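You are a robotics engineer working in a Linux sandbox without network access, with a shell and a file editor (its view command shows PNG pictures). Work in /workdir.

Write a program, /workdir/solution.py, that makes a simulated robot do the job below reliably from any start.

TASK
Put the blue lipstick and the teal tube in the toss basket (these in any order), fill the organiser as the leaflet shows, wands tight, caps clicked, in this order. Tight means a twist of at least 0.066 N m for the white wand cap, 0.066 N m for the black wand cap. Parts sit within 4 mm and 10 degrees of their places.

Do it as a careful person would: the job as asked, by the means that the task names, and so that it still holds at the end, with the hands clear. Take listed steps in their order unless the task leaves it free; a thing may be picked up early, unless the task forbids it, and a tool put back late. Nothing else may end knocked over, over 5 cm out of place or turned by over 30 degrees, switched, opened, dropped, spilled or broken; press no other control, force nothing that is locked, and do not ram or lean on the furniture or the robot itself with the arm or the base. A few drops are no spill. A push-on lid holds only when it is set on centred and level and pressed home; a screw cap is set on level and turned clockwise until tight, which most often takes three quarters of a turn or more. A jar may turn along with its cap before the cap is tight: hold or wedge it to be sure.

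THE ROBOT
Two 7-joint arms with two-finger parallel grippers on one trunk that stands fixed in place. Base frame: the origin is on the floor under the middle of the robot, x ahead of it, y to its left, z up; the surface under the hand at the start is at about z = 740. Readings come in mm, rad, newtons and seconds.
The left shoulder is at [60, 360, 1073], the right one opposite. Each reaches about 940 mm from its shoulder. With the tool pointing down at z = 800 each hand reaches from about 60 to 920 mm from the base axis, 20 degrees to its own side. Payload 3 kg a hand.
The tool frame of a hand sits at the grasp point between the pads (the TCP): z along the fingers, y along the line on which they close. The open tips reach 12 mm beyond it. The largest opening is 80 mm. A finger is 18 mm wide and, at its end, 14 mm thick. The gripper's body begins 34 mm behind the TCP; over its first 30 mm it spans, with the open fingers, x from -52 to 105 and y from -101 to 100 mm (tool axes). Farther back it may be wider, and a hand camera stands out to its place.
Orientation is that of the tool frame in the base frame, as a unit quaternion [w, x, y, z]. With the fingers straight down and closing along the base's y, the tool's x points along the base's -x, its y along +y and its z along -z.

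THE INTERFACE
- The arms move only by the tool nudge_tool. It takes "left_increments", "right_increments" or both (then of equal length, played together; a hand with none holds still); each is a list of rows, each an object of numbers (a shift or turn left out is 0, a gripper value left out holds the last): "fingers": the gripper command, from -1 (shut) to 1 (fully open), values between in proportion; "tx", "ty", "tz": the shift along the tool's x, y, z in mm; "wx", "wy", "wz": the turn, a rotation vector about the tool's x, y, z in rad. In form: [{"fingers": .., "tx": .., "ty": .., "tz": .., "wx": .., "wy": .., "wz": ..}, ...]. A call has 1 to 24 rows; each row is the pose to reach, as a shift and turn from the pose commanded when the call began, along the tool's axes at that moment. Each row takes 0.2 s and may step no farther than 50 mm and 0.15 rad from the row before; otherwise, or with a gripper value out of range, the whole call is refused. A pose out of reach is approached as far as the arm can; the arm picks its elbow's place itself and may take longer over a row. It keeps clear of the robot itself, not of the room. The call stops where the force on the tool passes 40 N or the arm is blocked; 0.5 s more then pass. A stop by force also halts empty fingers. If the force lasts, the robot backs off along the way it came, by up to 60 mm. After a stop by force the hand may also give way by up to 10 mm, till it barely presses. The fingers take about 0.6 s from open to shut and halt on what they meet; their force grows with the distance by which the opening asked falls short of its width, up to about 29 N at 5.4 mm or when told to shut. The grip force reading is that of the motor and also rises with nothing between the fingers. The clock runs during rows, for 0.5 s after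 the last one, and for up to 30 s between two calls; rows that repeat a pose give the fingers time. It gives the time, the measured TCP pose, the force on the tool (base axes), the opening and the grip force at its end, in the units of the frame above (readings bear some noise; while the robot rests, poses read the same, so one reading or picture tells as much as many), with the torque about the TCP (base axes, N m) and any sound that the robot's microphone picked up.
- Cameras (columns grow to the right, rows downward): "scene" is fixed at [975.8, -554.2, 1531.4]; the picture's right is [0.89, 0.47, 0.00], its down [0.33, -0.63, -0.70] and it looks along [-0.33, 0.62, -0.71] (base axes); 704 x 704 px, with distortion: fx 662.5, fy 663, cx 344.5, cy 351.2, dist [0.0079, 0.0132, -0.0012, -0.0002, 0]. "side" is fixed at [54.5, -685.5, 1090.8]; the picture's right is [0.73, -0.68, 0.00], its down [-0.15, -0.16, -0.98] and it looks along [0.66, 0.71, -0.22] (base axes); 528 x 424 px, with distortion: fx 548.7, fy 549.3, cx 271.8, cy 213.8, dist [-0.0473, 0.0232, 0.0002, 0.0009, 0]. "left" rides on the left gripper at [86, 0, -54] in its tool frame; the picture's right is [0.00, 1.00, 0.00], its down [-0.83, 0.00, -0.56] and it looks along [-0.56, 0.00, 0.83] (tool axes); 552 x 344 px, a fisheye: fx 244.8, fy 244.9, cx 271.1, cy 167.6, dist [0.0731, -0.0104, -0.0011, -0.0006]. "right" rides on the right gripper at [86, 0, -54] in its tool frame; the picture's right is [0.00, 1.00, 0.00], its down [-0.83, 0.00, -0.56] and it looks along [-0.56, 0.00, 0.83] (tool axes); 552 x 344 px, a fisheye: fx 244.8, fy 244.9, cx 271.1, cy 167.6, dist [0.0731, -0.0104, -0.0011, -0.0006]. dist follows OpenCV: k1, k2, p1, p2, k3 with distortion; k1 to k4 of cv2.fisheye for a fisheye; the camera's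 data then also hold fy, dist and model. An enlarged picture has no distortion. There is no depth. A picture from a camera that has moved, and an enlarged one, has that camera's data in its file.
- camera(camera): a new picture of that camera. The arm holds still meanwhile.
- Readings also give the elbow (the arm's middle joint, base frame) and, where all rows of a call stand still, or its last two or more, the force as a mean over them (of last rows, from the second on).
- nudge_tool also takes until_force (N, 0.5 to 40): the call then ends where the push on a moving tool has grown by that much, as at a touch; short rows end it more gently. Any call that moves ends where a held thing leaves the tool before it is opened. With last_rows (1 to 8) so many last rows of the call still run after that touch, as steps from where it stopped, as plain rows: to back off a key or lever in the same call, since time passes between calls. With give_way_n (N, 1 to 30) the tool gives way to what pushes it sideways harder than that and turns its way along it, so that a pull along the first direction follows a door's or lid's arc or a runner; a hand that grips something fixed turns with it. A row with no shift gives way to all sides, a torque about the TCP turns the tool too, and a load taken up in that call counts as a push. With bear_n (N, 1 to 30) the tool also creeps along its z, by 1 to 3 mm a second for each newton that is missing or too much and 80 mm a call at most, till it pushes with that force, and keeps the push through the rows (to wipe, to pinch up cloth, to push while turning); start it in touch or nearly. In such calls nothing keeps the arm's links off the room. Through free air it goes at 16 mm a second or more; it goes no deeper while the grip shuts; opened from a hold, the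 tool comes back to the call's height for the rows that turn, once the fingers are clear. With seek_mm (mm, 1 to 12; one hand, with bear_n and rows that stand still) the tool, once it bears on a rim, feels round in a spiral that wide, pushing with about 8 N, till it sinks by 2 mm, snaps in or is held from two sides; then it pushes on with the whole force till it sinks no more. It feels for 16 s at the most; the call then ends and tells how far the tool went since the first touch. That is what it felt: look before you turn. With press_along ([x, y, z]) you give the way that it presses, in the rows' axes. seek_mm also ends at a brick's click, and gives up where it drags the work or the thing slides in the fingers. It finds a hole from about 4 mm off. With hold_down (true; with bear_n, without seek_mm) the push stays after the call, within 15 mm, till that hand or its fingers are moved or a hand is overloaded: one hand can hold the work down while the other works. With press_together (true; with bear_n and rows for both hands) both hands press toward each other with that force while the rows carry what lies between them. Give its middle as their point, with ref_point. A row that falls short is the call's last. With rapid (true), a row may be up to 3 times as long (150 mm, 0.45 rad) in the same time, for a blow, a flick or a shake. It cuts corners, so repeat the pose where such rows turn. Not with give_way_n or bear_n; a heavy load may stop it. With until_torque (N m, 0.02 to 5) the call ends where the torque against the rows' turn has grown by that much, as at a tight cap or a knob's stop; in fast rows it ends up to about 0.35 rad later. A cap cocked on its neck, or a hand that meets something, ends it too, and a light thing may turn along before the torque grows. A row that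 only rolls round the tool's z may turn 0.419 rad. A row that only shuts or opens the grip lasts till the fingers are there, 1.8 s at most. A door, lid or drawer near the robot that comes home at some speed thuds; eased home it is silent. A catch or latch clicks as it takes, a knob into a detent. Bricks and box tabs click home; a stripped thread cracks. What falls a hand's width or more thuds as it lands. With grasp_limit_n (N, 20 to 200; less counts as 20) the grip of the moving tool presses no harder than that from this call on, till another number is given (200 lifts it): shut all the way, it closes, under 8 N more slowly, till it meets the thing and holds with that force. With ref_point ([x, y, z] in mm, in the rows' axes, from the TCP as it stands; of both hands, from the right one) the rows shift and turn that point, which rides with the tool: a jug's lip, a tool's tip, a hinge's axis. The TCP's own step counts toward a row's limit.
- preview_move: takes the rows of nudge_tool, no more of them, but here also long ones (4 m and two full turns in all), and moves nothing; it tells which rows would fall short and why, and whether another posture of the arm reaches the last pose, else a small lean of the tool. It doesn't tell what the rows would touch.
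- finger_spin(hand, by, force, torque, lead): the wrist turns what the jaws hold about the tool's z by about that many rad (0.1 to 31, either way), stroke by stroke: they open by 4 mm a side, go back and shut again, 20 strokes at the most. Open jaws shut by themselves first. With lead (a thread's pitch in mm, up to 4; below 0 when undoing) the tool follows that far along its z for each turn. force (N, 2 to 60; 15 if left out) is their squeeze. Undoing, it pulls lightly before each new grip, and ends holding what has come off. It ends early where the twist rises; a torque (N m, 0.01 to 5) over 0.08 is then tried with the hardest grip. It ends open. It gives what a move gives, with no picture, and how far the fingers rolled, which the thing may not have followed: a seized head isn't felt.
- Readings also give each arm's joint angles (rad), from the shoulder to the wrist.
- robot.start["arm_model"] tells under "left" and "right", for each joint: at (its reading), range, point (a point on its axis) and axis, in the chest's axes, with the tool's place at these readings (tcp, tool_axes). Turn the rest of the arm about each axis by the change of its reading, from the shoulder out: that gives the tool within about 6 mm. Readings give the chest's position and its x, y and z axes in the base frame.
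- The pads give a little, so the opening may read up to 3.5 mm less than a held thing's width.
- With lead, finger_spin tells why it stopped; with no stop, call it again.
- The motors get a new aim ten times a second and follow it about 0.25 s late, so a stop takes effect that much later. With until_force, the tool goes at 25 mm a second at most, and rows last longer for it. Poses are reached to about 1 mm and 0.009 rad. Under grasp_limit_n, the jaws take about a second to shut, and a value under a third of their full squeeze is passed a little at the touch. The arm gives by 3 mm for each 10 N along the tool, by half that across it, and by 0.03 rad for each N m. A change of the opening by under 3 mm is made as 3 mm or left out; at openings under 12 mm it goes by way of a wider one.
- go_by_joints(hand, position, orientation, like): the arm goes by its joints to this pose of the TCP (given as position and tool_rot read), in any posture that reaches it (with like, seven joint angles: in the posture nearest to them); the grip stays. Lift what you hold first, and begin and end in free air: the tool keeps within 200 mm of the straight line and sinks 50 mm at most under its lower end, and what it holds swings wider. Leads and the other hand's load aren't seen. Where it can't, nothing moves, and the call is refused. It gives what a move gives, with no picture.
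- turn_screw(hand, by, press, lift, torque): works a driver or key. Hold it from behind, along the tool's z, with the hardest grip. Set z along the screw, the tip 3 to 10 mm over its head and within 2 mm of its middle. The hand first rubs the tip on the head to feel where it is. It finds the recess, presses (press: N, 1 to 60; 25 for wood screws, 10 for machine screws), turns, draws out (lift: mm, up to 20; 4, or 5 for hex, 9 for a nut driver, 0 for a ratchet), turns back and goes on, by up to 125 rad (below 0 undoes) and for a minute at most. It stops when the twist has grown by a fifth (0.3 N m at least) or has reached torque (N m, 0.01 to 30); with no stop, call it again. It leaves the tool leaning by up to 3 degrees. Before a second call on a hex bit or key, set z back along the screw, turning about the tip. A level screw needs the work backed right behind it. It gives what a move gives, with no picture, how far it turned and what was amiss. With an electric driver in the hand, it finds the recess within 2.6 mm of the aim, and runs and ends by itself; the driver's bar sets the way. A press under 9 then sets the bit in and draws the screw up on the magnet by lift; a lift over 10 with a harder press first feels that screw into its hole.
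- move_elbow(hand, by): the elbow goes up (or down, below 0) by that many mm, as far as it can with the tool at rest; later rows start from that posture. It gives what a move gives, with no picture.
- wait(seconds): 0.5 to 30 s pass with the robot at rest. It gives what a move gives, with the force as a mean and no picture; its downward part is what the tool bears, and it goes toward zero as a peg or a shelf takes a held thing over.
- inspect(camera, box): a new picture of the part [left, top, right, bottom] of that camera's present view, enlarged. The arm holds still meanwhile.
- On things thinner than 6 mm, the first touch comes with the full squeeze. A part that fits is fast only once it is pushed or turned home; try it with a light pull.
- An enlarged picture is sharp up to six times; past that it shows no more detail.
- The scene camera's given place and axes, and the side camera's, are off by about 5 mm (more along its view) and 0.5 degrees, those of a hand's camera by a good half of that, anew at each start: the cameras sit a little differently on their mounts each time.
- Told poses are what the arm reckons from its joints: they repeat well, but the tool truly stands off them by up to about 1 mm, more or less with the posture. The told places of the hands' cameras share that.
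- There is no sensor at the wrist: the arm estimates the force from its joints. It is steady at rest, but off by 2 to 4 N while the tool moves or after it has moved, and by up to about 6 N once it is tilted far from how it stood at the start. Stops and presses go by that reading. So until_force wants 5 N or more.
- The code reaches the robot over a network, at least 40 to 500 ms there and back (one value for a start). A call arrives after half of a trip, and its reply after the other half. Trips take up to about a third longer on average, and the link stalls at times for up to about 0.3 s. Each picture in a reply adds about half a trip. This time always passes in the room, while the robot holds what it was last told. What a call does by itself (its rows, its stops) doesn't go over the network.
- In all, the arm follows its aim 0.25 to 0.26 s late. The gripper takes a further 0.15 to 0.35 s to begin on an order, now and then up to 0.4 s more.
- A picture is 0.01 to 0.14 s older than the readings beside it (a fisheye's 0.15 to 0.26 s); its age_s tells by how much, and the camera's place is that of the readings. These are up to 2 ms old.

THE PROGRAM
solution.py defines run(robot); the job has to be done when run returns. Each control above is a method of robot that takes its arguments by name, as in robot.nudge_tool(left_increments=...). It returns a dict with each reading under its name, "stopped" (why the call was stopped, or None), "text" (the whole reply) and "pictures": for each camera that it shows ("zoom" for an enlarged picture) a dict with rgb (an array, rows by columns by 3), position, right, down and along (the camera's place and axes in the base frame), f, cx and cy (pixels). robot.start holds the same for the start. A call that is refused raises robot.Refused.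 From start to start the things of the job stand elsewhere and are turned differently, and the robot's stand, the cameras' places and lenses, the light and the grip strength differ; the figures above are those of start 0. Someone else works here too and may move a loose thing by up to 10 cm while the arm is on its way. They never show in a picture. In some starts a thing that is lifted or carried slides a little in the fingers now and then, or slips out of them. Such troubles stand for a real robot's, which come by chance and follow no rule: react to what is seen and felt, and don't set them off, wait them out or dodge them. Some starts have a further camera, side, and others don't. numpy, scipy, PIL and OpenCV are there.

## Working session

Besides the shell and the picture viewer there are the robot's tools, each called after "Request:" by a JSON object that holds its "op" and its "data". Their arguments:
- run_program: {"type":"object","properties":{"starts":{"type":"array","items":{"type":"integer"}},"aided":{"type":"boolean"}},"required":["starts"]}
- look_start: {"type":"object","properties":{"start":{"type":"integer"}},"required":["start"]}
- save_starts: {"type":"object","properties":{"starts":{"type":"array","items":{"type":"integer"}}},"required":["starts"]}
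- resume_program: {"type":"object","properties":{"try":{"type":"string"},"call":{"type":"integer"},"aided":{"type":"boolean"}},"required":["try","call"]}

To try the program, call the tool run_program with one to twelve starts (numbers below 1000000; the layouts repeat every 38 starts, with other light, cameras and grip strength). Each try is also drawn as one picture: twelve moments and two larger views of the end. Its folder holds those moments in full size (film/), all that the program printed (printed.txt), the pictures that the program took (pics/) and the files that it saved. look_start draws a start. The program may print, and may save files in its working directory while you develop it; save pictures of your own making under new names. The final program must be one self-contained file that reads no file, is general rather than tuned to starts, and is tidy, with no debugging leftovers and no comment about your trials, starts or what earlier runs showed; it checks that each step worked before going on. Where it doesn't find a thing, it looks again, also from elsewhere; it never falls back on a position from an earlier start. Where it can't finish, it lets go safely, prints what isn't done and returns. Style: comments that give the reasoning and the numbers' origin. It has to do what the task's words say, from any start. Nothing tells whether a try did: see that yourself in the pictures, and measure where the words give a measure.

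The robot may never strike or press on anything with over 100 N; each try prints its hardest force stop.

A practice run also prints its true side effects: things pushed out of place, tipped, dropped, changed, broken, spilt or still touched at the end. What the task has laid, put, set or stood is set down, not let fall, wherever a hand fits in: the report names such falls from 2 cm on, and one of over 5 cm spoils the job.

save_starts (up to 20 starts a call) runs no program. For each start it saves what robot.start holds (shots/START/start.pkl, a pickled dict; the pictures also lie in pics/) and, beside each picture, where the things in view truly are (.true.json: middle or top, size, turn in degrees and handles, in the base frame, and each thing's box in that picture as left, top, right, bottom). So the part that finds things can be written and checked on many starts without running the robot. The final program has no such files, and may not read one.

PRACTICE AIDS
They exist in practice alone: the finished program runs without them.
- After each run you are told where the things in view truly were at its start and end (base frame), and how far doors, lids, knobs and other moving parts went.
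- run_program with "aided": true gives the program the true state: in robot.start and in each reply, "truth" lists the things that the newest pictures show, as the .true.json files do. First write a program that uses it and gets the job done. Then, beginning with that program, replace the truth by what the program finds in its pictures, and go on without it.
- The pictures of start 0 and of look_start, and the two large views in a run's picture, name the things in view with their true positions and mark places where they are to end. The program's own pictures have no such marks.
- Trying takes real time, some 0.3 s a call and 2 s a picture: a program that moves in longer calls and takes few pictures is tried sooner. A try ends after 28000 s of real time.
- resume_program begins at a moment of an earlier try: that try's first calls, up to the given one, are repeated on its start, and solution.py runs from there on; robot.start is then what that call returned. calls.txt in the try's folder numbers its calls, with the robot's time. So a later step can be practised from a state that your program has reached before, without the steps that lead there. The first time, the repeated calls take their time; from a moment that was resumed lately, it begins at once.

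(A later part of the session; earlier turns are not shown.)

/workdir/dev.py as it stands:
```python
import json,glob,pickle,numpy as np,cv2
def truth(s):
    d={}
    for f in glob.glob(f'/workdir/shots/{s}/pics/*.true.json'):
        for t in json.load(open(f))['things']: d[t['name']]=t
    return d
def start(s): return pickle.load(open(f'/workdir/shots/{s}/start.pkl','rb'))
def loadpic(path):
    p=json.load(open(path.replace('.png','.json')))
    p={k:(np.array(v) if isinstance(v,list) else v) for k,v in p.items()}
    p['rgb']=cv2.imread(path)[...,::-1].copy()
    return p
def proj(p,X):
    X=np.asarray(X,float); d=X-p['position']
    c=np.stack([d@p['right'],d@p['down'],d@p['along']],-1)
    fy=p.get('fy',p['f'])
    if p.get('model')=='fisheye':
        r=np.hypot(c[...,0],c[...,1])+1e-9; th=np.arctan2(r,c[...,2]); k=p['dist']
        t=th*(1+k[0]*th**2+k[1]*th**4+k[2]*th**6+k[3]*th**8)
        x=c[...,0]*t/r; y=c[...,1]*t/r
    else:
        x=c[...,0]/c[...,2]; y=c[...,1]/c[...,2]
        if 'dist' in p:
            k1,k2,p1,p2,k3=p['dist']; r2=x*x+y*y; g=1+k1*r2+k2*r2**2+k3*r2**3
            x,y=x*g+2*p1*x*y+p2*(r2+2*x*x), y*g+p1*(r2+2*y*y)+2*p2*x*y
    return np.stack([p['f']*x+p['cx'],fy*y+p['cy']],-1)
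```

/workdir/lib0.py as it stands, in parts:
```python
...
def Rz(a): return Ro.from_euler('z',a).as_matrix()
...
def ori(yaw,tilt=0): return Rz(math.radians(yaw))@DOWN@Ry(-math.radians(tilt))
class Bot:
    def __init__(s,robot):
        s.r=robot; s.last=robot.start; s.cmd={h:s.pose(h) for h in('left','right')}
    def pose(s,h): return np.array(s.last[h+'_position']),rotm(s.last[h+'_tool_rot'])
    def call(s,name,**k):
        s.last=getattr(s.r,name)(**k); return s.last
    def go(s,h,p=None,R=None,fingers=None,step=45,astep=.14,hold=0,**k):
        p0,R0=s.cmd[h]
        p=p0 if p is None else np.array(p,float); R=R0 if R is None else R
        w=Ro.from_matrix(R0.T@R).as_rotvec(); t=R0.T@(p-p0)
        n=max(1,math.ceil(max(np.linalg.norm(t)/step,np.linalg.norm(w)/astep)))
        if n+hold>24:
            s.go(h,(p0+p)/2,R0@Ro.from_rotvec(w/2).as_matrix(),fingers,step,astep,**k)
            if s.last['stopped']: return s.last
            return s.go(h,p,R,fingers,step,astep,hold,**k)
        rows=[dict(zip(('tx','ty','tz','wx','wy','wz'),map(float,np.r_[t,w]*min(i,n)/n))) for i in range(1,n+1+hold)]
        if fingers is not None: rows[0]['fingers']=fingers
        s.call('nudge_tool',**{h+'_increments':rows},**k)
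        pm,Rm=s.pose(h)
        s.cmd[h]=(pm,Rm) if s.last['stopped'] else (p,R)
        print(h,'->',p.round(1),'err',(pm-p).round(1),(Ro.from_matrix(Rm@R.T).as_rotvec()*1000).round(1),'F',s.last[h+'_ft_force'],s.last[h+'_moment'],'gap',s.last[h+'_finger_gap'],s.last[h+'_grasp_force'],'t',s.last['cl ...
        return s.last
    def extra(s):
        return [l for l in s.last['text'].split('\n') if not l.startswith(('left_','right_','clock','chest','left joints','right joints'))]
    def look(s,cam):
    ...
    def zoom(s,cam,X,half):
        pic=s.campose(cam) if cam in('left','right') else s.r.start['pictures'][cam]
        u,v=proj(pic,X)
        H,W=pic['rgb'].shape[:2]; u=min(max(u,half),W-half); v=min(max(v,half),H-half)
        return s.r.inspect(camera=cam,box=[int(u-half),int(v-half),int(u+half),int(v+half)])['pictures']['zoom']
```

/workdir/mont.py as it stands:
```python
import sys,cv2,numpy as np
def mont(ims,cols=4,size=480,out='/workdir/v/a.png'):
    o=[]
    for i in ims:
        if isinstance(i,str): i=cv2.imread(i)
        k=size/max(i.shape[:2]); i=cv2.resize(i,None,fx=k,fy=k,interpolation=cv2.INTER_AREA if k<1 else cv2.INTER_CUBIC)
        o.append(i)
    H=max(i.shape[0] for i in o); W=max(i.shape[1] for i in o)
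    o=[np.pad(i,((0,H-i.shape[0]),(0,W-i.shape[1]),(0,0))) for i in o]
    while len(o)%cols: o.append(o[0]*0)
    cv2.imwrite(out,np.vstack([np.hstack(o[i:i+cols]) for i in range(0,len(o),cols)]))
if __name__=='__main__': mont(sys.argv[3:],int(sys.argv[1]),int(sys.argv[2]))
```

Request:
{"op": "run_program", "data": {"starts": [0], "aided": true}}

```text
start 0: the program ran to its end; ended at 23 s after 18 calls; force stops 0; side effects: none; picture: runs/007_start0/film.png
truly, at the start (base frame, mm): blue lipstick middle [538.0, 403.0, 770.0], turned 148.0 degrees; toss basket top [708.0, -265.0, 742.0], turned -90.0 degrees; teal tube middle [761.0, 260.0, 781.0], turned -60.0 degrees; marble organiser middle [637.0, 49.0, 755.0], turned -96.0 degrees; gold satin lipstick middle [792.0, 201.0, 774.0], turned -144.0 degrees; black satin lipstick middle [755.0, 411.0, 774.0], turned 113.0 degrees; red satin lipstick middle [540.0, 274.0, 774.0], turned 26.0 degrees; green satin lipstick middle [841.0, 114.0, 778.0], turned 145.0 degrees; pink lip cream middle [813.0, -51.0, 773.0], turned 65.0 degrees; orange lip cream middle [726.0, 46.0, 789.0], turned -82.0 degrees; purple lip cream middle [836.0, -271.0, 773.0], turned 130.0 degrees; brown lip cream middle [750.0, -133.0, 789.0], turned -84.0 degrees; gold lipstick cap middle [543.0, 73.0, 762.0], turned -74.0 degrees; black lipstick cap middle [908.0, 314.0, 762.0], turned 101.0 degrees; red lipstick cap middle [756.0, 323.0, 762.0], turned -19.0 degrees; white wand cap middle [799.0, -142.0, 795.0], turned -87.0 degrees
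truly, at the end (base frame, mm): blue lipstick middle [538.0, 403.0, 770.0], turned 148.0 degrees; toss basket top [708.0, -265.0, 742.0], turned -90.0 degrees; teal tube middle [761.0, 260.0, 781.0], turned -60.0 degrees; marble organiser middle [637.0, 49.0, 755.0], turned -96.0 degrees; gold satin lipstick middle [792.0, 201.0, 774.0], turned -144.0 degrees; black satin lipstick middle [755.0, 411.0, 774.0], turned 113.0 degrees; red satin lipstick middle [540.0, 274.0, 774.0], turned 26.0 degrees; green satin lipstick middle [841.0, 114.0, 778.0], turned 145.0 degrees; pink lip cream middle [813.0, -51.0, 773.0], turned 65.0 degrees; orange lip cream middle [726.0, 46.0, 789.0], turned -82.0 degrees; purple lip cream middle [836.0, -271.0, 773.0], turned 130.0 degrees; brown lip cream middle [750.0, -133.0, 789.0], turned -84.0 degrees; gold lipstick cap middle [543.0, 73.0, 762.0], turned -74.0 degrees; black lipstick cap middle [908.0, 314.0, 762.0], turned 101.0 degrees; red lipstick cap middle [756.0, 323.0, 762.0], turned -19.0 degrees; white wand cap middle [799.0, -142.0, 795.0], turned -87.0 degrees
right -> [ 450. -400. 1050.] err [-0.3 -0.5  0. ] [4. 0. 2.] F [1.7, 2.8, 1.2] [-0.24, 0.24, -0.07] gap 80.1 0.1 t 1.8  []
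left -> [668.6  49.  922.9] err [-0.7 -0.9  0.5] [2.2 1.7 1.8] F [-0.5, 0.8, 0.6] [-0.13, -0.02, 0.03] gap 80.1 0.1 t 3.6  []
left -> [677.5  69.  904.9] err [-0.5  0.2 -0.2] [-2.3  0.6 -1.6] F [-0.4, 1.5, -1.4] [-0.26, -0.14, 0.1] gap 80.1 0.0 t 5.0  []
left -> [ 450.  400. 1050.] err [-0.5 -0.7 -0.4] [ 0. -4. -4.] F [0.5, -0.4, -2.1] [-0.04, -0.17, 0.13] gap 80.1 0.1 t 7.8  []
right -> [ 783.2 -271.   896.5] err [-0.3 -1.8  0.7] [ 1.9 -2.2  0.5] F [2.4, 0.5, -0.9] [-0.1, 0.11, -0.06] gap 80.1 0.0 t 11.0  []
right -> [ 697.2 -133.   912.5] err [-0.4 -1.5  0.2] [ 1.9 -2.2  0.5] F [2.5, 1.0, 0.4] [-0.15, 0.36, 0.03] gap 80.1 0.2 t 13.4  []
right -> [ 862.5 -271.   908.3] err [-0.9 -1.4  0.2] [ 2. -2.  2.] F [4.3, 1.6, 0.6] [-0.09, 0.6, -0.03] gap 80.1 0.0 t 15.9  []
right -> [ 770.6 -145.6  972.3] err [ 0.2 -1.5  0.1] [-1.4 -1.3  1.4] F [3.1, 1.4, 0.7] [-0.14, 0.23, 0.0] gap 80.1 0.2 t 18.0  []
right -> [ 706.5 -265.   942.2] err [-0.1  0.6  0.2] [0. 0. 0.] F [2.9, 0.4, 0.0] [-0.04, 0.26, -0.08] gap 80.1 0.1 t 20.4  []
right -> [ 778.7  -60.  1009.6] err [ 0.3 -1.9  0.3] [ 1.8 -0.5  0.8] F [2.5, 0.8, -0.5] [-0.08, 0.35, 0.12] gap 80.1 0.0 t 23.2  []
```

View /workdir/v/a.png

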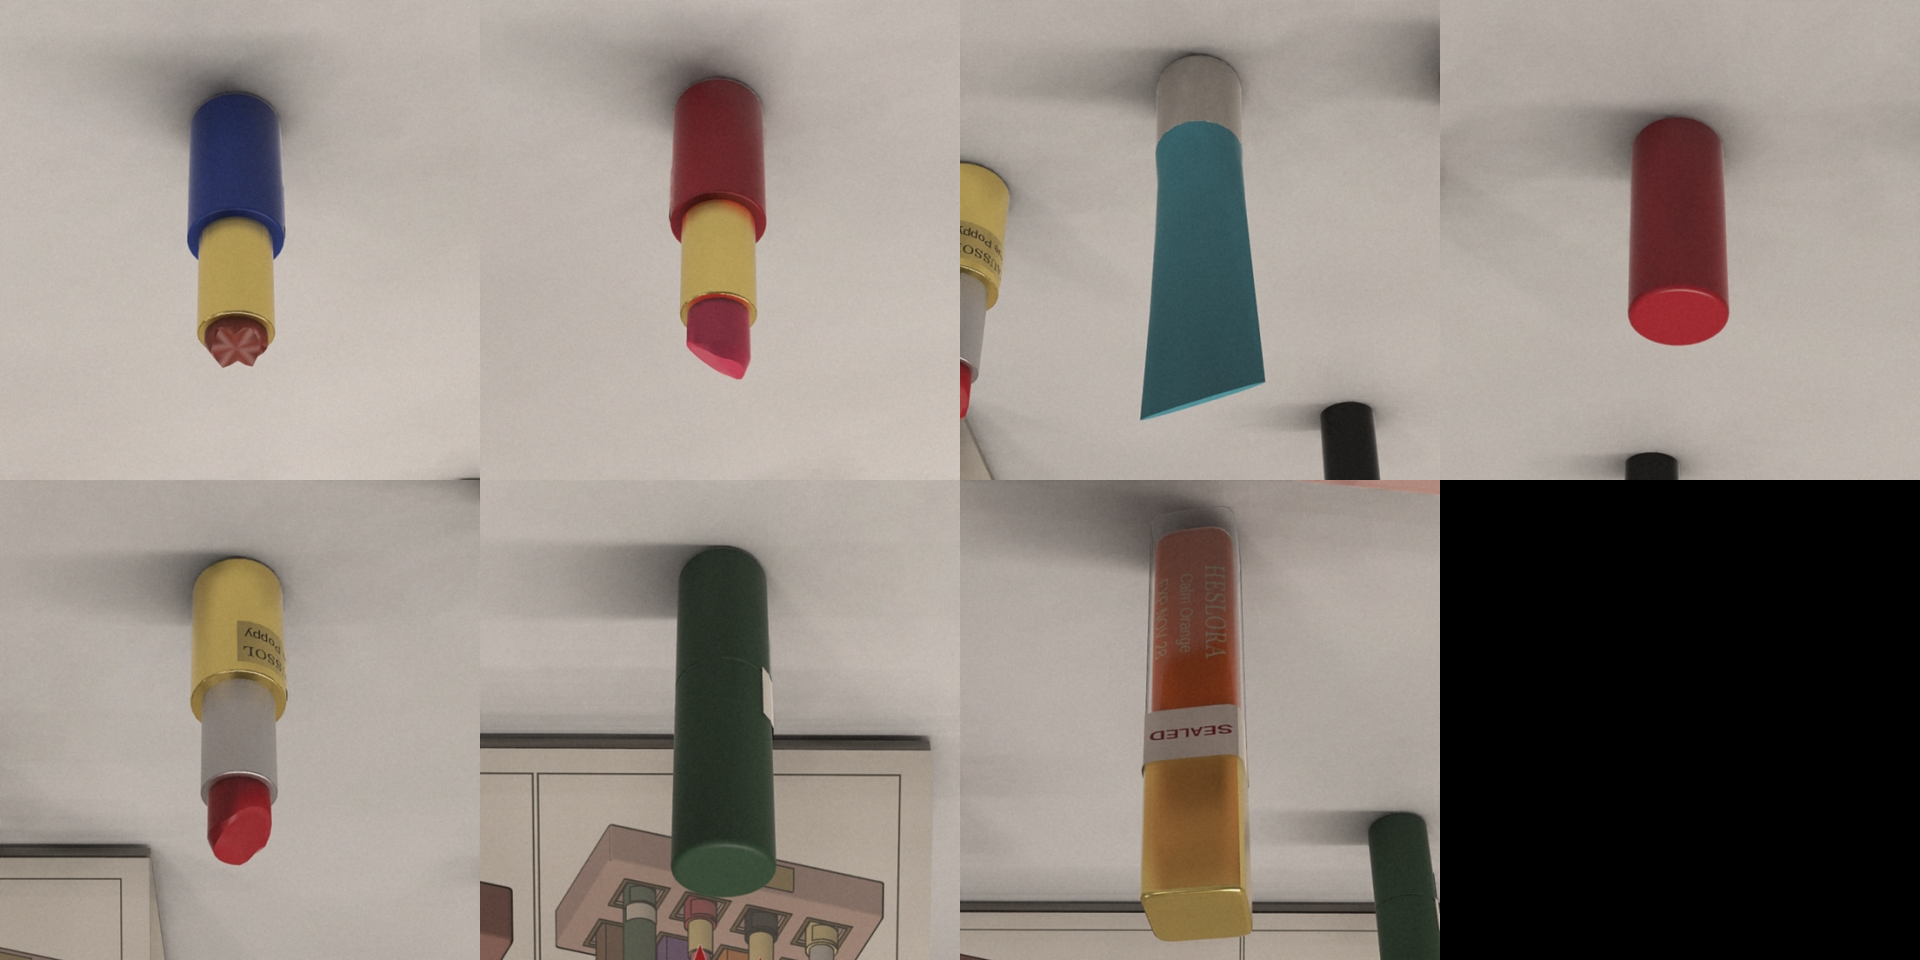

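```bash
cd /workdir; python3 -c "
from mont import *
import glob
mont([cv2.imread(f)[::-1,::-1].copy() for f in sorted(glob.glob('runs/007_start0/pics/*zoom.png'))],4,490)"
```

```text
(no output)
```

View /workdir/v/a.png

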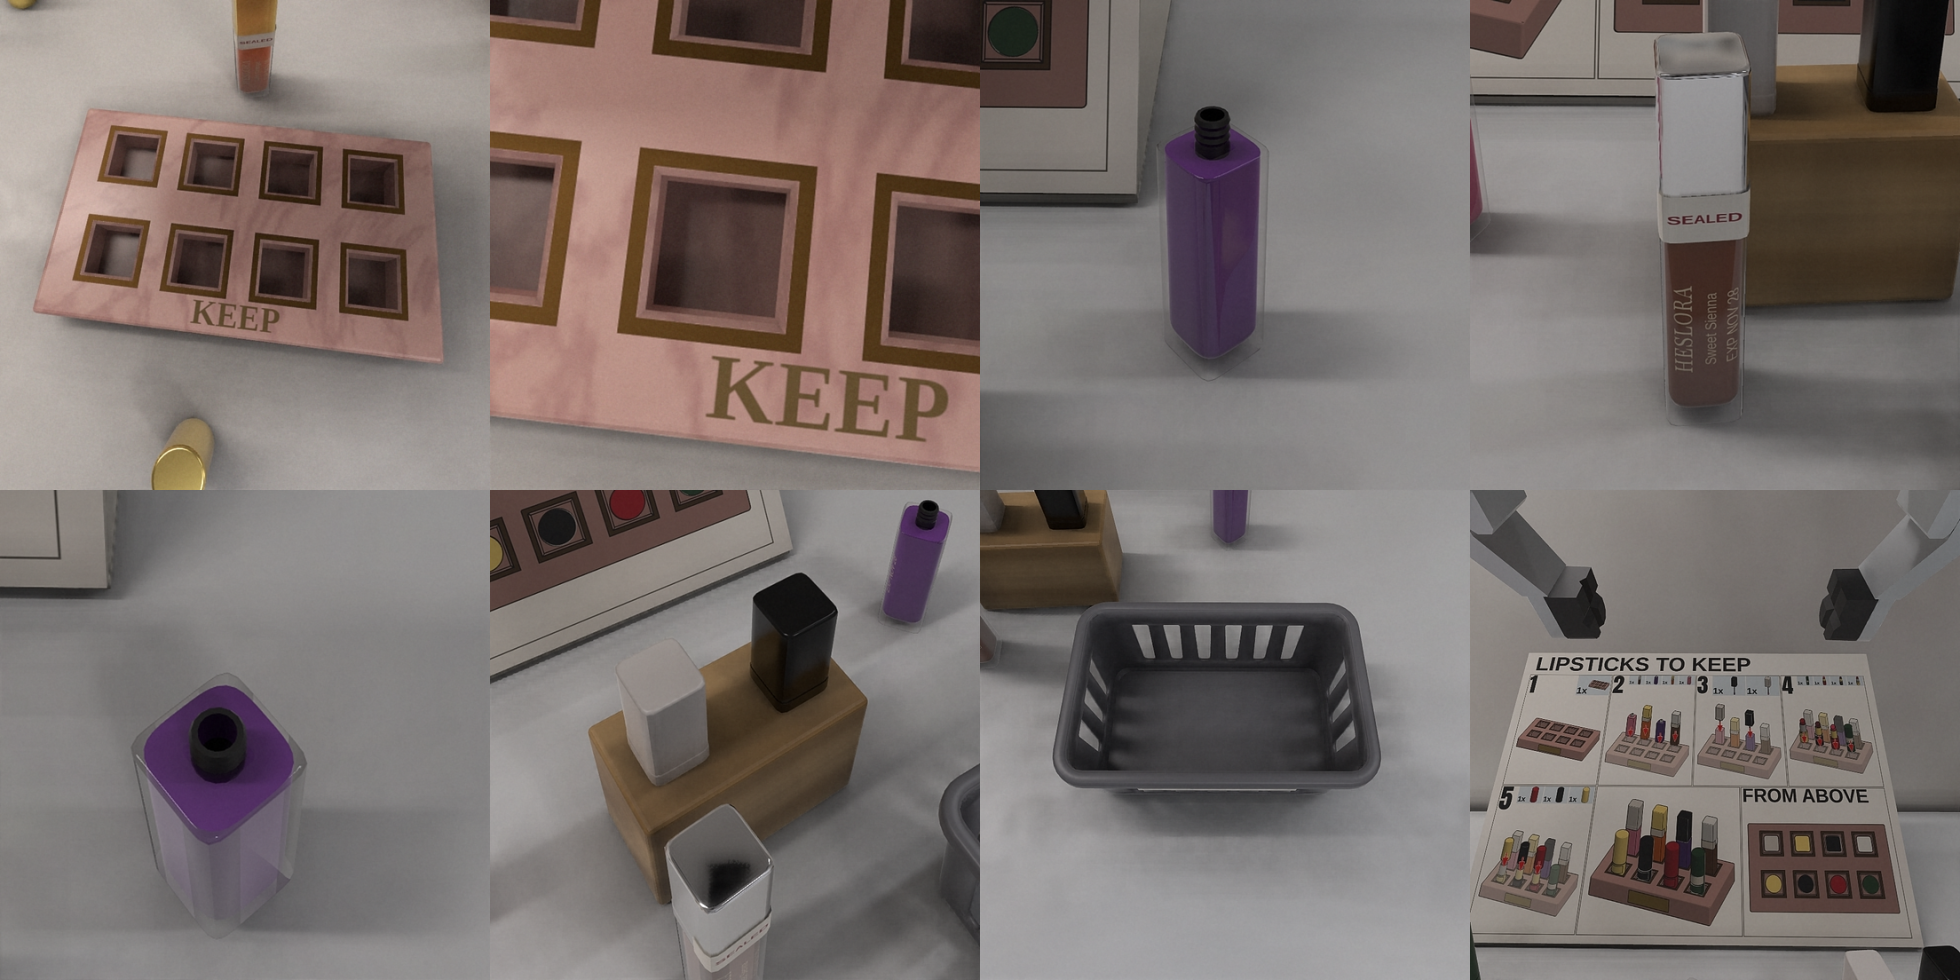

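```bash
cd /workdir; cat >> dev.py <<'E'
def plane(p,O,ex,ey,xr,yr,k,grid=10,gain=1.3):
    u,v=np.meshgrid(xr[0]+np.arange(int((xr[1]-xr[0])*k))/k,yr[1]-np.arange(int((yr[1]-yr[0])*k))/k)
    X=np.asarray(O)+u[...,None]*np.asarray(ex)+v[...,None]*np.asarray(ey)
    q=proj(p,X).astype(np.float32)
    im=cv2.convertScaleAbs(cv2.remap(p['rgb'][...,::-1].copy(),q[...,0],q[...,1],cv2.INTER_CUBIC),alpha=gain)
    if grid:
        o=im.copy()
        for t in range(-1500,1500,grid):
            x=int(round((t-xr[0])*k)); y=int(round((yr[1]-t)*k))
            cv2.line(o,(x,0),(x,5000),(0,255,0),1); cv2.line(o,(0,y),(5000,y),(0,255,0),1)
        im=cv2.addWeighted(im,.75,o,.25,0)
        for t in range(-1500,1500,grid):
            x=int(round((t-xr[0])*k)); y=int(round((yr[1]-t)*k))
            cv2.putText(im,str(t),(x,im.shape[0]-3),0,.35,(0,255,255)); cv2.putText(im,str(t),(0,y),0,.35,(0,255,255))
    return im
E
python3 -c "
from dev import *
fs=sorted(glob.glob('runs/007_start0/pics/*zoom.png'))
a=np.radians(-96); ex=np.array([np.cos(a),np.sin(a),0]); ey=np.array([-np.sin(a),np.cos(a),0])
A=plane(loadpic(fs[0]),[637,49,770],ex,ey,(-100,100),(-60,60),5)
B=plane(loadpic(fs[1]),[637,49,770],ex,ey,(-45,15),(-45,5),12,5)
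cv2.imwrite('v/a.png',np.hstack([A,B]))
"
```

```text
(no output)
```

View /workdir/v/a.png

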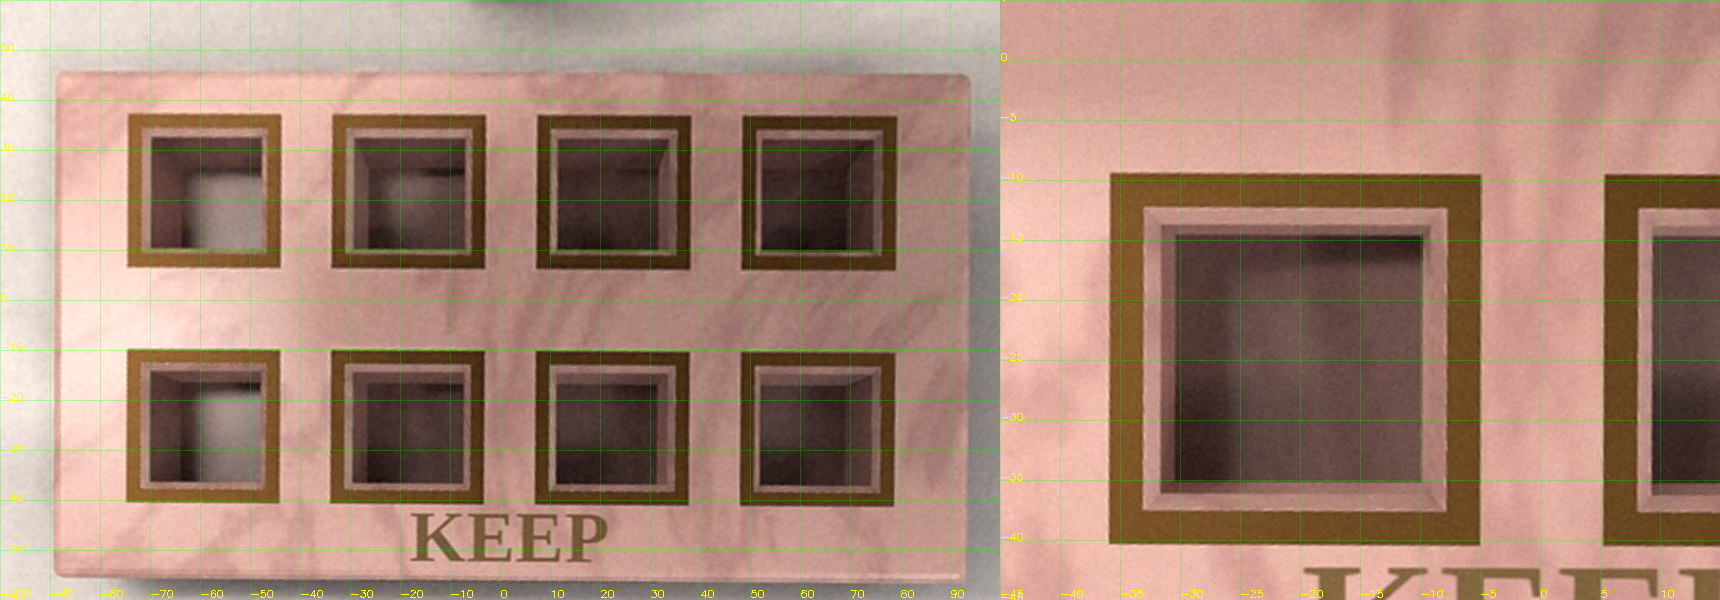

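```bash
cd /workdir; python3 -c "
from dev import *
S={'L':np.array([60,360]),'R':np.array([60,-360])}
for s in range(38):
    T=truth(s); o=T['marble organiser']; a=np.radians(o['yaw']); M=np.array([[np.cos(a),-np.sin(a)],[np.sin(a),np.cos(a)]])
    d=lambda p:'%d/%d'%tuple(np.linalg.norm(np.array(p[:2])-S[h]) for h in 'LR')
    c=[o['centre'][:2]+M@[x,26] for x in(-60,20)]
    P={n:np.array(t['centre'][:2]) for n,t in T.items() if 'centre' in t and 'org' not in n}
    far=max(min(np.linalg.norm(p-S[h]) for h in 'LR') for p in P.values())
    near=min(np.linalg.norm(p-q) for n,p in P.items() for m,q in P.items() if n!=m)
    no=min(np.linalg.norm(np.maximum(np.abs(M.T@(p-o['centre'][:2]))-[90,50],0)) for p in P.values())
    print(s,'cells',d(c[0]),d(c[1]),'wand',d(P['white wand cap']),'basket',d(T['toss basket']['top']),'far %d near %d org %d'%(far,near,no))
"
cat > solution.py <<'E'
import sys; sys.path.insert(0,'/workdir')
from lib0 import *
def run(robot):
    b=Bot(robot); h='right'
    T={t['name']:t for t in robot.start['truth']}
    o=T['marble organiser']; M=Rz(math.radians(o['yaw']))
    cell=lambda x,y:(np.array(o['centre'])+M@[x,y,0])[:2]
    fit=lambda a,ref=20:(a-ref+45)%90-45+ref
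    b.go('left',[450,450,1050])
    t=T['pink lip cream']; xy=t['centre'][:2]
    b.go(h,[*xy,880],ori(fit(t['yaw'])),fingers=-0.1)
    b.go(h,[*xy,790],step=20)
    b.go(h,fingers=-1,hold=4,grasp_limit_n=20)
    b.zoom(h,np.array([*xy,780]),90)
    b.go(h,[*xy,900],step=25)
    c=cell(-60,26)
    b.go(h,[*c,900],ori(fit(o['yaw'])))
    b.go(h,[*c,826],step=20)
    b.zoom(h,np.array([*c,785]),70)
    b.go(h,[*c,786],step=5,until_force=6)
    print([ (t['centre'],t['yaw'],t['tilt'],t['foot_top_z']) for t in b.r.camera(camera=h)['truth'] if t['name'] in('pink lip cream','marble organiser')])
    b.go(h,fingers=-0.3,hold=2)
    b.go(h,[*c,900],step=25)
    t=T['white wand cap']; xy=t['centre'][:2]
    b.go(h,[*xy,880],ori(fit(t['yaw'])),fingers=-0.1)
    b.go(h,[*xy,830],step=20)
    b.go(h,fingers=-1,hold=4,grasp_limit_n=200)
    b.go(h,[*xy,890],step=10)
    b.go(h,[*xy,950],step=25)
    b.go(h,[*c,950],ori(fit(o['yaw'])))
    b.go(h,[*c,889],step=20)
    b.zoom(h,np.array([*c,840]),80)
    b.go('left',[c[0]-200,c[1]+170,880],ori(-40,40))
    b.zoom('left',np.array([*c,840]),46)
E
```

```text
0 cells 659/766 687/714 wand 893/770 basket 900/654 far 849 near 49 org 38
1 cells 678/790 758/831 wand 849/766 basket 865/605 far 821 near 44 org 48
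2 cells 656/651 576/624 wand 785/799 basket 900/654 far 890 near 51 org 94
3 cells 741/666 679/594 wand 845/661 basket 869/549 far 766 near 74 org 35
4 cells 698/773 729/726 wand 856/780 basket 774/503 far 823 near 45 org 53
5 cells 832/858 762/785 wand 867/723 basket 939/598 far 814 near 49 org 63
6 cells 611/736 681/804 wand 780/726 basket 794/566 far 785 near 71 org 36
7 cells 698/886 775/952 wand 845/829 basket 833/676 far 873 near 45 org 44
8 cells 715/929 660/849 wand 858/821 basket 889/720 far 878 near 39 org 41
9 cells 685/805 725/768 wand 811/695 basket 831/556 far 750 near 52 org 35
10 cells 654/744 578/691 wand 798/766 basket 907/749 far 806 near 43 org 41
11 cells 516/651 595/663 wand 748/696 basket 859/631 far 784 near 64 org 58
12 cells 460/640 467/719 wand 711/767 basket 775/653 far 716 near 42 org 40
13 cells 712/787 636/730 wand 810/793 basket 827/656 far 793 near 41 org 51
14 cells 646/763 681/718 wand 784/693 basket 783/522 far 784 near 52 org 30
15 cells 698/898 623/832 wand 773/687 basket 770/505 far 775 near 52 org 51
16 cells 838/942 762/874 wand 890/847 basket 831/651 far 882 near 47 org 36
17 cells 606/764 637/712 wand 801/671 basket 642/470 far 793 near 50 org 40
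18 cells 739/829 694/749 wand 780/742 basket 812/640 far 742 near 59 org 47
19 cells 565/696 610/650 wand 830/757 basket 805/549 far 807 near 42 org 48
20 cells 729/792 714/848 wand 876/766 basket 637/554 far 784 near 56 org 53
21 cells 641/808 669/759 wand 744/810 basket 718/510 far 784 near 46 org 34
22 cells 609/681 687/701 wand 916/777 basket 902/638 far 895 near 55 org 54
23 cells 574/772 507/705 wand 805/757 basket 828/597 far 816 near 47 org 65
24 cells 780/733 718/658 wand 926/774 basket 803/626 far 845 near 47 org 53
25 cells 626/677 697/741 wand 888/773 basket 865/605 far 816 near 55 org 41
26 cells 599/639 598/562 wand 785/692 basket 750/483 far 762 near 43 org 52
27 cells 612/731 654/687 wand 794/734 basket 831/556 far 788 near 46 org 44
28 cells 839/797 807/835 wand 909/753 basket 761/537 far 780 near 56 org 42
29 cells 757/902 778/855 wand 890/800 basket 900/654 far 849 near 56 org 40
30 cells 679/772 607/708 wand 733/719 basket 829/664 far 788 near 46 org 50
31 cells 506/788 550/748 wand 788/709 basket 672/497 far 758 near 45 org 49
32 cells 723/777 727/845 wand 807/754 basket 865/605 far 798 near 50 org 52
33 cells 659/778 737/806 wand 938/815 basket 820/573 far 820 near 56 org 54
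34 cells 675/737 755/778 wand 893/788 basket 935/649 far 863 near 49 org 55
35 cells 655/651 607/691 wand 833/742 basket 712/543 far 835 near 68 org 53
36 cells 737/769 774/730 wand 898/727 basket 905/595 far 786 near 39 org 33
37 cells 611/736 647/687 wand 774/721 basket 817/513 far 774 near 45 org 42
```

Request:
{"op": "run_program", "data": {"starts": [4], "aided": true}}

```text
start 4: the program ran to its end; ended at 35 s after 23 calls; force stops 0; side effects: kept pink/cap is still touched; picture: runs/008_start4/film.png
truly, at the start (base frame, mm): blue lipstick middle [430.0, 259.0, 770.0], turned 55.0 degrees; toss basket top [549.0, -241.0, 742.0], turned -140.0 degrees; teal tube middle [696.0, 194.0, 781.0], turned -67.0 degrees; marble organiser middle [668.0, 19.0, 755.0], turned -94.0 degrees; gold satin lipstick middle [606.0, 394.0, 774.0], turned 158.0 degrees; black satin lipstick middle [528.0, 71.0, 774.0], turned -22.0 degrees; red satin lipstick middle [736.0, -141.0, 774.0], turned -75.0 degrees; green satin lipstick middle [690.0, 298.0, 778.0], turned -96.0 degrees; pink lip cream middle [560.0, -80.0, 773.0], turned -161.0 degrees; orange lip cream middle [691.0, -148.0, 789.0], turned -123.0 degrees; purple lip cream middle [786.0, -212.0, 773.0], turned 89.0 degrees; brown lip cream middle [715.0, -198.0, 789.0], turned -96.0 degrees; gold lipstick cap middle [808.0, 393.0, 762.0], turned -176.0 degrees; black lipstick cap middle [804.0, 7.0, 762.0], turned 45.0 degrees; red lipstick cap middle [775.0, 295.0, 762.0], turned -77.0 degrees; white wand cap middle [791.0, -87.0, 795.0], turned -82.0 degrees
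truly, at the end (base frame, mm): blue lipstick middle [430.0, 259.0, 770.0], turned 55.0 degrees; toss basket top [549.0, -241.0, 742.0], turned -140.0 degrees; teal tube middle [696.0, 194.0, 781.0], turned -67.0 degrees; marble organiser middle [668.0, 19.0, 755.0], turned -94.0 degrees; gold satin lipstick middle [606.0, 394.0, 774.0], turned 158.0 degrees; black satin lipstick middle [528.0, 71.0, 774.0], turned -22.0 degrees; red satin lipstick middle [736.0, -141.0, 774.0], turned -75.0 degrees; green satin lipstick middle [690.0, 298.0, 778.0], turned -96.0 degrees; pink lip cream middle [698.0, 77.0, 783.0], turned 176.0 degrees; orange lip cream middle [691.0, -148.0, 789.0], turned -123.0 degrees; purple lip cream middle [786.0, -212.0, 773.0], turned 89.0 degrees; brown lip cream middle [715.0, -198.0, 789.0], turned -96.0 degrees; gold lipstick cap middle [808.0, 393.0, 762.0], turned -176.0 degrees; black lipstick cap middle [804.0, 7.0, 762.0], turned 45.0 degrees; red lipstick cap middle [775.0, 295.0, 762.0], turned -77.0 degrees; white wand cap middle [699.0, 77.0, 854.0], turned -94.0 degrees
7.  900. ] err [ 0.2 -0.7  0. ] [-1.9  4.1 -0.2] F [-1.1, 0.5, 0.2] [-0.16, -0.07, -0.07] gap 18.6 19.2 t 12.6  ['head pan, tilt: [0.143, 0.773]']
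right -> [698.1  77.  826. ] err [ 0.1 -0.8 -0.4] [0.1 4.  1.8] F [-0.2, 0.5, 0.5] [-0.03, -0.04, -0.14] gap 18.6 19.5 t 14.2  ['head pan, tilt: [0.143, 0.773]']
right -> [698.1  77.  786. ] err [ 0.6 -0.5 14. ] [0.1 4.  1.8] F [-0.9, 1.0, 1.4] [-0.03, -0.13, -0.08] gap 18.6 19.3 t 16.5 stopped in row 7 (right hand): the force on the tool changed by as much as was asked; the commanded pose now lies on the row's line, as far along as the tool got ['head pan, tilt: [0.143, 0.773]', "stopped in row 7 (right hand): the force on the tool changed by as much as was asked; the commanded pose now lies on the row's line, as far along as the tool got"]
[([668.0, 19.0, 755.0], -94.0, 0, [740.0, 770.0]), ([698.0, 77.0, 783.0], 176.0, 0, [750.0, 816.0])]
right -> [698.7  76.5 800. ] err [0. 0. 0.] [0. 0. 0.] F [-1.0, 0.8, 1.4] [-0.02, -0.12, -0.08] gap 28.6 0.1 t 18.4  ['head pan, tilt: [0.143, 0.773]']
right -> [698.1  77.  900. ] err [-0.7 -0.2 -0.3] [0. 0. 0.] F [-0.8, 1.9, 1.1] [-0.28, 0.04, -0.08] gap 28.6 0.1 t 20.0  ['head pan, tilt: [0.143, 0.773]']
right -> [791. -87. 880.] err [-1.3  1.   0.6] [4.  0.3 2.4] F [-0.3, 2.0, 0.5] [-0.24, -0.04, -0.12] gap 35.6 0.1 t 21.7  ['head pan, tilt: [0.143, 0.773]']
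right -> [791. -87. 830.] err [-1.3 -0.3  0.4] [ 2.   0.1 -1.6] F [-0.3, 0.8, 1.3] [-0.18, 0.0, -0.03] gap 35.6 0.0 t 22.9  ['head pan, tilt: [0.143, 0.773]']
right -> [791. -87. 830.] err [-1.5 -0.4  0.2] [ 2.   0.1 -1.6] F [-0.2, 0.8, 1.2] [-0.19, 0.02, -0.02] gap 18.4 40.4 t 25.0  ['head pan, tilt: [0.143, 0.773]']
right -> [791. -87. 890.] err [-1.8 -0.2 -0.2] [ 2.   0.1 -1.6] F [0.3, -0.2, -0.3] [0.08, 0.17, -0.06] gap 18.4 40.0 t 26.9  ['head pan, tilt: [0.143, 0.773]']
right -> [791. -87. 950.] err [-1.  -0.2  0.9] [ 2.   0.1 -1.6] F [-1.5, 0.1, -0.2] [-0.07, -0.11, -0.02] gap 18.4 40.4 t 28.1  ['head pan, tilt: [0.143, 0.773]']
right -> [698.1  77.  950. ] err [-0.9 -0.3  0.5] [-0.3 -8.   1.8] F [-0.2, 0.3, 0.6] [-0.24, -0.1, -0.04] gap 18.4 40.1 t 29.8  ['head pan, tilt: [0.143, 0.773]']
right -> [698.1  77.  889. ] err [-1.1  0.5  0.5] [-0.1 -4.  -6.2] F [-0.2, 1.2, 1.0] [-0.26, -0.05, -0.08] gap 18.4 39.9 t 31.2  ['head pan, tilt: [0.143, 0.773]']
left -> [498.1 247.  880. ] err [ 1.1 -0.6 -0.5] [ 3.   1.7 -0.8] F [2.5, 1.3, -1.3] [-0.07, 0.19, -0.15] gap 79.9 0.1 t 34.2  ['head pan, tilt: [0.143, 0.773]']
```

```bash
cd /workdir; python3 -c "
from dev import *
from mont import *
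fs=sorted(glob.glob('runs/008_start4/pics/*zoom.png'))
p=loadpic(fs[3]); P=np.array([699,77,750.]); d=P-p['position']; d[2]=0; d/=np.linalg.norm(d)
B=plane(p,P,[d[1],-d[0],0],[0,0,1],(-45,45),(45,135),7,5)
mont([cv2.imread(f)[::-1,::-1].copy() for f in fs[:3]]+[B],4,490)"
```

```text
(no output)
```

View /workdir/v/a.png

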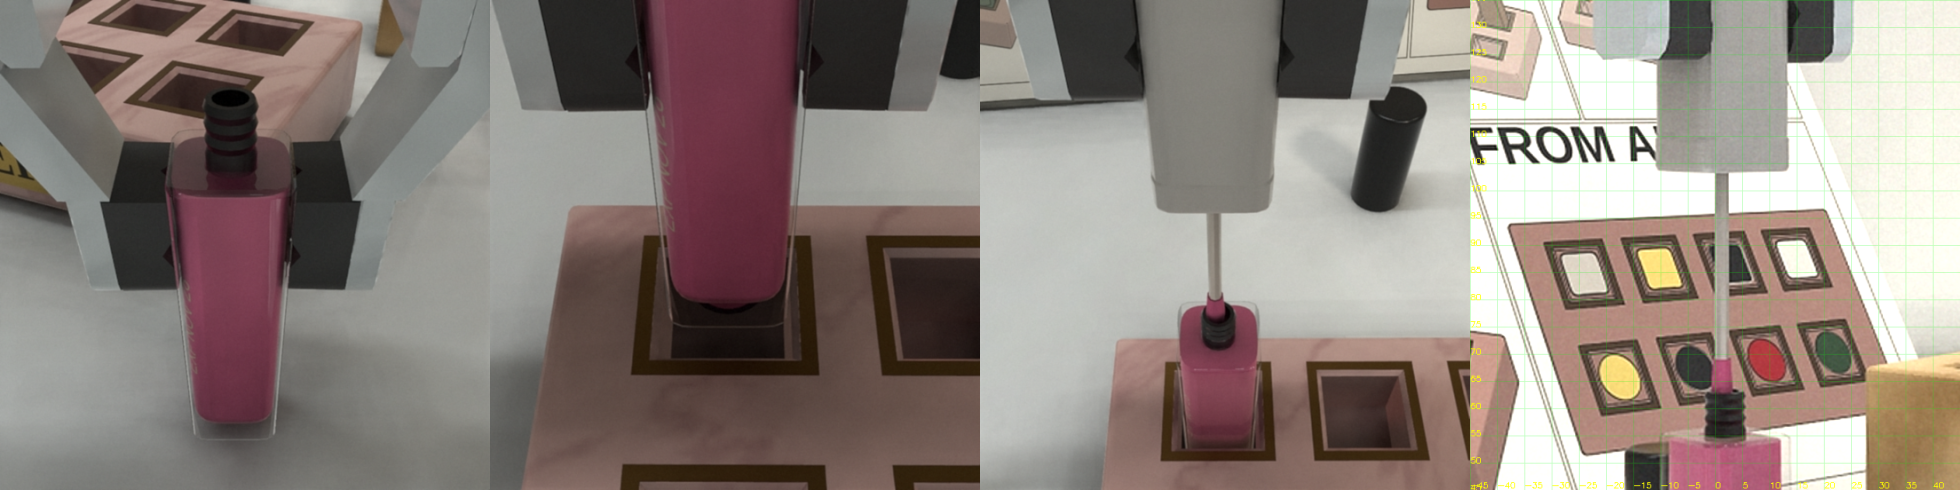

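```bash
cd /workdir; python3 - <<'E'
s=open('lib0.py').read()
s=s.replace("        print(h,'->'","        log(h,'->'").replace("class Bot:","def log(*a): print(*a,file=open('log.txt','a'))\nclass Bot:")
s=s.replace("'chest',","'chest','head',").replace("s.last['stopped'] or '', s.extra()","s.extra()")
open('lib0.py','w').write(s)
E
cat > solution.py <<'E'
import sys; sys.path.insert(0,'/workdir')
from lib0 import *
def run(robot):
    b=Bot(robot); h='right'
    def tr():
        log([(t['name'],t['centre'],t['yaw'],t['tilt'],t['foot_top_z']) for t in b.last['truth'] if t['name'] in('pink lip cream','marble organiser','white wand cap')])
    c=np.array([698.1,77])
    b.go(h,[*c,836],step=5,until_force=6); tr()
    log(b.last['text'])
    p,R=b.cmd[h]
    # turn back first, light press
    for i in range(14):
        p,R=b.cmd[h]
        b.go(h,p,R@Rz(0.3),astep=.1,bear_n=4); tr()
        log([v for k,v in b.last.items() if 'allow' in k])
        if b.last["right joints allow a turn about the tool's z of"][0]<0.35: break
    robot.inspect(camera='left',box=[230,60,322,152])
    r=b.call('finger_spin',hand=h,by=6.0,force=20,torque=0.08,lead=2)
    log(r['text']); tr()
    robot.inspect(camera='left',box=[230,60,322,152])
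E
```

```text
(no output)
```

Request:
{"op": "resume_program", "data": {"try": "runs/008_start4", "call": 23, "aided": true}}

```text
start 4: the program ran to its end; ended at 70 s after 8 calls; force stops 0; side effects: none; picture: runs/009_start4/film.png
truly, at the start (base frame, mm): blue lipstick middle [430.0, 259.0, 770.0], turned 55.0 degrees; toss basket top [549.0, -241.0, 742.0], turned -140.0 degrees; teal tube middle [696.0, 194.0, 781.0], turned -67.0 degrees; marble organiser middle [668.0, 19.0, 755.0], turned -94.0 degrees; gold satin lipstick middle [606.0, 394.0, 774.0], turned 158.0 degrees; black satin lipstick middle [528.0, 71.0, 774.0], turned -22.0 degrees; red satin lipstick middle [736.0, -141.0, 774.0], turned -75.0 degrees; green satin lipstick middle [690.0, 298.0, 778.0], turned -96.0 degrees; pink lip cream middle [560.0, -80.0, 773.0], turned -161.0 degrees; orange lip cream middle [691.0, -148.0, 789.0], turned -123.0 degrees; purple lip cream middle [786.0, -212.0, 773.0], turned 89.0 degrees; brown lip cream middle [715.0, -198.0, 789.0], turned -96.0 degrees; gold lipstick cap middle [808.0, 393.0, 762.0], turned -176.0 degrees; black lipstick cap middle [804.0, 7.0, 762.0], turned 45.0 degrees; red lipstick cap middle [775.0, 295.0, 762.0], turned -77.0 degrees; white wand cap middle [791.0, -87.0, 795.0], turned -82.0 degrees
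truly, at the end (base frame, mm): blue lipstick middle [430.0, 259.0, 770.0], turned 55.0 degrees; toss basket top [549.0, -241.0, 742.0], turned -140.0 degrees; teal tube middle [696.0, 194.0, 781.0], turned -67.0 degrees; marble organiser middle [668.0, 19.0, 755.0], turned -94.0 degrees; gold satin lipstick middle [606.0, 394.0, 774.0], turned 158.0 degrees; black satin lipstick middle [528.0, 71.0, 774.0], turned -22.0 degrees; red satin lipstick middle [736.0, -141.0, 774.0], turned -75.0 degrees; green satin lipstick middle [690.0, 298.0, 778.0], turned -96.0 degrees; pink lip cream middle [698.0, 77.0, 783.0], turned 160.0 degrees; orange lip cream middle [691.0, -148.0, 789.0], turned -123.0 degrees; purple lip cream middle [786.0, -212.0, 773.0], turned 89.0 degrees; brown lip cream middle [715.0, -198.0, 789.0], turned -96.0 degrees; gold lipstick cap middle [808.0, 393.0, 762.0], turned -176.0 degrees; black lipstick cap middle [804.0, 7.0, 762.0], turned 45.0 degrees; red lipstick cap middle [775.0, 295.0, 762.0], turned -77.0 degrees; white wand cap middle [698.0, 77.0, 806.0], turned -146.0 degrees
```

```bash
cd /workdir; cat $(ls -d runs/* | tail -1)/log.txt | grep -v '^left_\|^chest' | cut -c1-420
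```

```text
right -> [698.1  77.  836. ] err [-0.1  0.6  7.7] [0. 0. 0.] F [-0.1, 1.5, 2.0] [-0.14, 0.04, -0.04] gap 18.4 40.0 t 37.4 ["stopped in row 11 (right hand): the force on the tool changed by as much as was asked; the commanded pose now lies on the row's line, as far along as the tool got"]
[('marble organiser', [668.0, 19.0, 755.0], -94.0, 0, [740.0, 770.0]), ('pink lip cream', [700.0, 77.0, 783.0], 176.0, 0, [750.0, 816.0]), ('white wand cap', [700.0, 77.0, 808.0], -94.0, 0, [765.0, 851.0])]
clock: 37.4
right_position: [698.0, 77.6, 843.7]
right_tool_rot: [0.002, 0.037, 0.999, 0.0]
right_ft_force: [-0.1, 1.5, 2.0]
right_moment: [-0.14, 0.04, -0.04]
right_finger_gap: 18.4
right_grasp_force: 40.0
right_joint angles: [0.545, 1.012, 0.094, 1.086, -0.096, 1.045, 0.717]
right_elbow: [323.1, -192.0, 1170.9]
right joints allow a turn about the tool's z of: [1.571, -4.538]
head pan, tilt: [0.143, 0.773]
stopped in row 11 (right hand): the force on the tool changed by as much as was asked; the commanded pose now lies on the row's line, as far along as the tool got
right -> [698.   77.6 843.7] err [ 0.   0.  -0.2] [1.7 1.7 2. ] F [0.8, -0.9, 4.7] [0.13, 0.15, 0.08] gap 18.4 40.0 t 38.7 []
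[('marble organiser', [668.0, 19.0, 755.0], -94.0, 0, [740.0, 770.0]), ('pink lip cream', [700.0, 77.0, 783.0], 173.0, 0, [750.0, 816.0]), ('white wand cap', [700.0, 77.0, 808.0], -111.0, 0, [765.0, 851.0])]
[[1.222, -4.887]]
right -> [698.   77.6 843.7] err [ 0.1 -0.3 -0.2] [ 3.3  0.8 -0.4] F [-0.7, 1.8, 3.7] [-0.12, 0.03, -0.07] gap 18.4 40.1 t 40.0 []
[('marble organiser', [668.0, 19.0, 755.0], -94.0, 0, [740.0, 770.0]), ('pink lip cream', [699.0, 77.0, 783.0], 172.0, 0, [750.0, 816.0]), ('white wand cap', [699.0, 77.0, 808.0], -128.0, 0, [765.0, 851.0])]
[[0.873, -5.236]]
right -> [698.   77.6 843.7] err [ 0.2 -0.2 -0.3] [ 5.5  1.2 -2.5] F [0.3, 1.8, 5.0] [-0.27, 0.19, 0.05] gap 18.4 39.4 t 41.2 []
[('marble organiser', [668.0, 19.0, 755.0], -94.0, 0, [740.0, 770.0]), ('pink lip cream', [699.0, 76.0, 783.0], 171.0, 0, [750.0, 816.0]), ('white wand cap', [699.0, 76.0, 808.0], -146.0, 0, [765.0, 851.0])]
[[0.698, -5.585]]
right -> [698.   77.6 843.7] err [-0.1  0.1 -0.4] [-0.6 -0.4  4.2] F [-1.3, 2.1, 2.7] [-0.08, -0.02, -0.07] gap 18.4 40.1 t 42.5 []
[('marble organiser', [668.0, 19.0, 755.0], -94.0, 0, [740.0, 770.0]), ('pink lip cream', [699.0, 76.0, 783.0], 165.0, 0, [750.0, 816.0]), ('white wand cap', [699.0, 76.0, 808.0], -163.0, 0, [765.0, 851.0])]
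[[0.349, -5.76]]
clock: 69.6
right_position: [697.8, 76.7, 841.5]
right_tool_rot: [-0.002, 0.475, 0.88, 0.001]
right_ft_force: [-0.4, 1.1, 0.7]
right_mean force: [-0.5, 1.07, 0.83]
right_moment: [-0.08, -0.04, -0.04]
right_finger_gap: 29.7
right_grasp_force: 0.2
right_joint angles: [0.656, 1.014, -0.093, 1.087, 0.094, 1.045, 1.548]
right_elbow: [312.1, -176.0, 1170.0]
head pan, tilt: [0.143, 0.773]
fingers rolled: 6.004
strokes: 3
[('marble organiser', [668.0, 19.0, 755.0], -94.0, 0, [740.0, 770.0]), ('pink lip cream', [698.0, 77.0, 783.0], 160.0, 0, [750.0, 816.0]), ('white wand cap', [698.0, 77.0, 806.0], -146.0, 0, [763.0, 849.0])]
```

```bash
cd /workdir; cat > solution.py <<'E'
import sys; sys.path.insert(0,'/workdir')
from lib0 import *
def run(robot):
    b=Bot(robot); h='right'
    def tr():
        log('    ',[(t['centre'],t['yaw'],t['tilt']) for t in b.last['truth'] if t['name'] in('pink lip cream','marble organiser','white wand cap')],b.last['right_joint angles'][6])
    p,R=b.cmd[h]
    b.go(h,p+[0,0,30])
    b.go(h,R=R@Rz(-math.pi))
    b.go(h,p)
    b.go(h,fingers=-1,hold=3,grasp_limit_n=200); tr()
    for i in range(22):
        p,R=b.cmd[h]
        b.go(h,p,R@Rz(0.15),astep=.05,hold=2); tr()
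        if b.last['stopped']: break
    robot.inspect(camera='left',box=[230,60,322,152])
E
```

```text
(no output)
```

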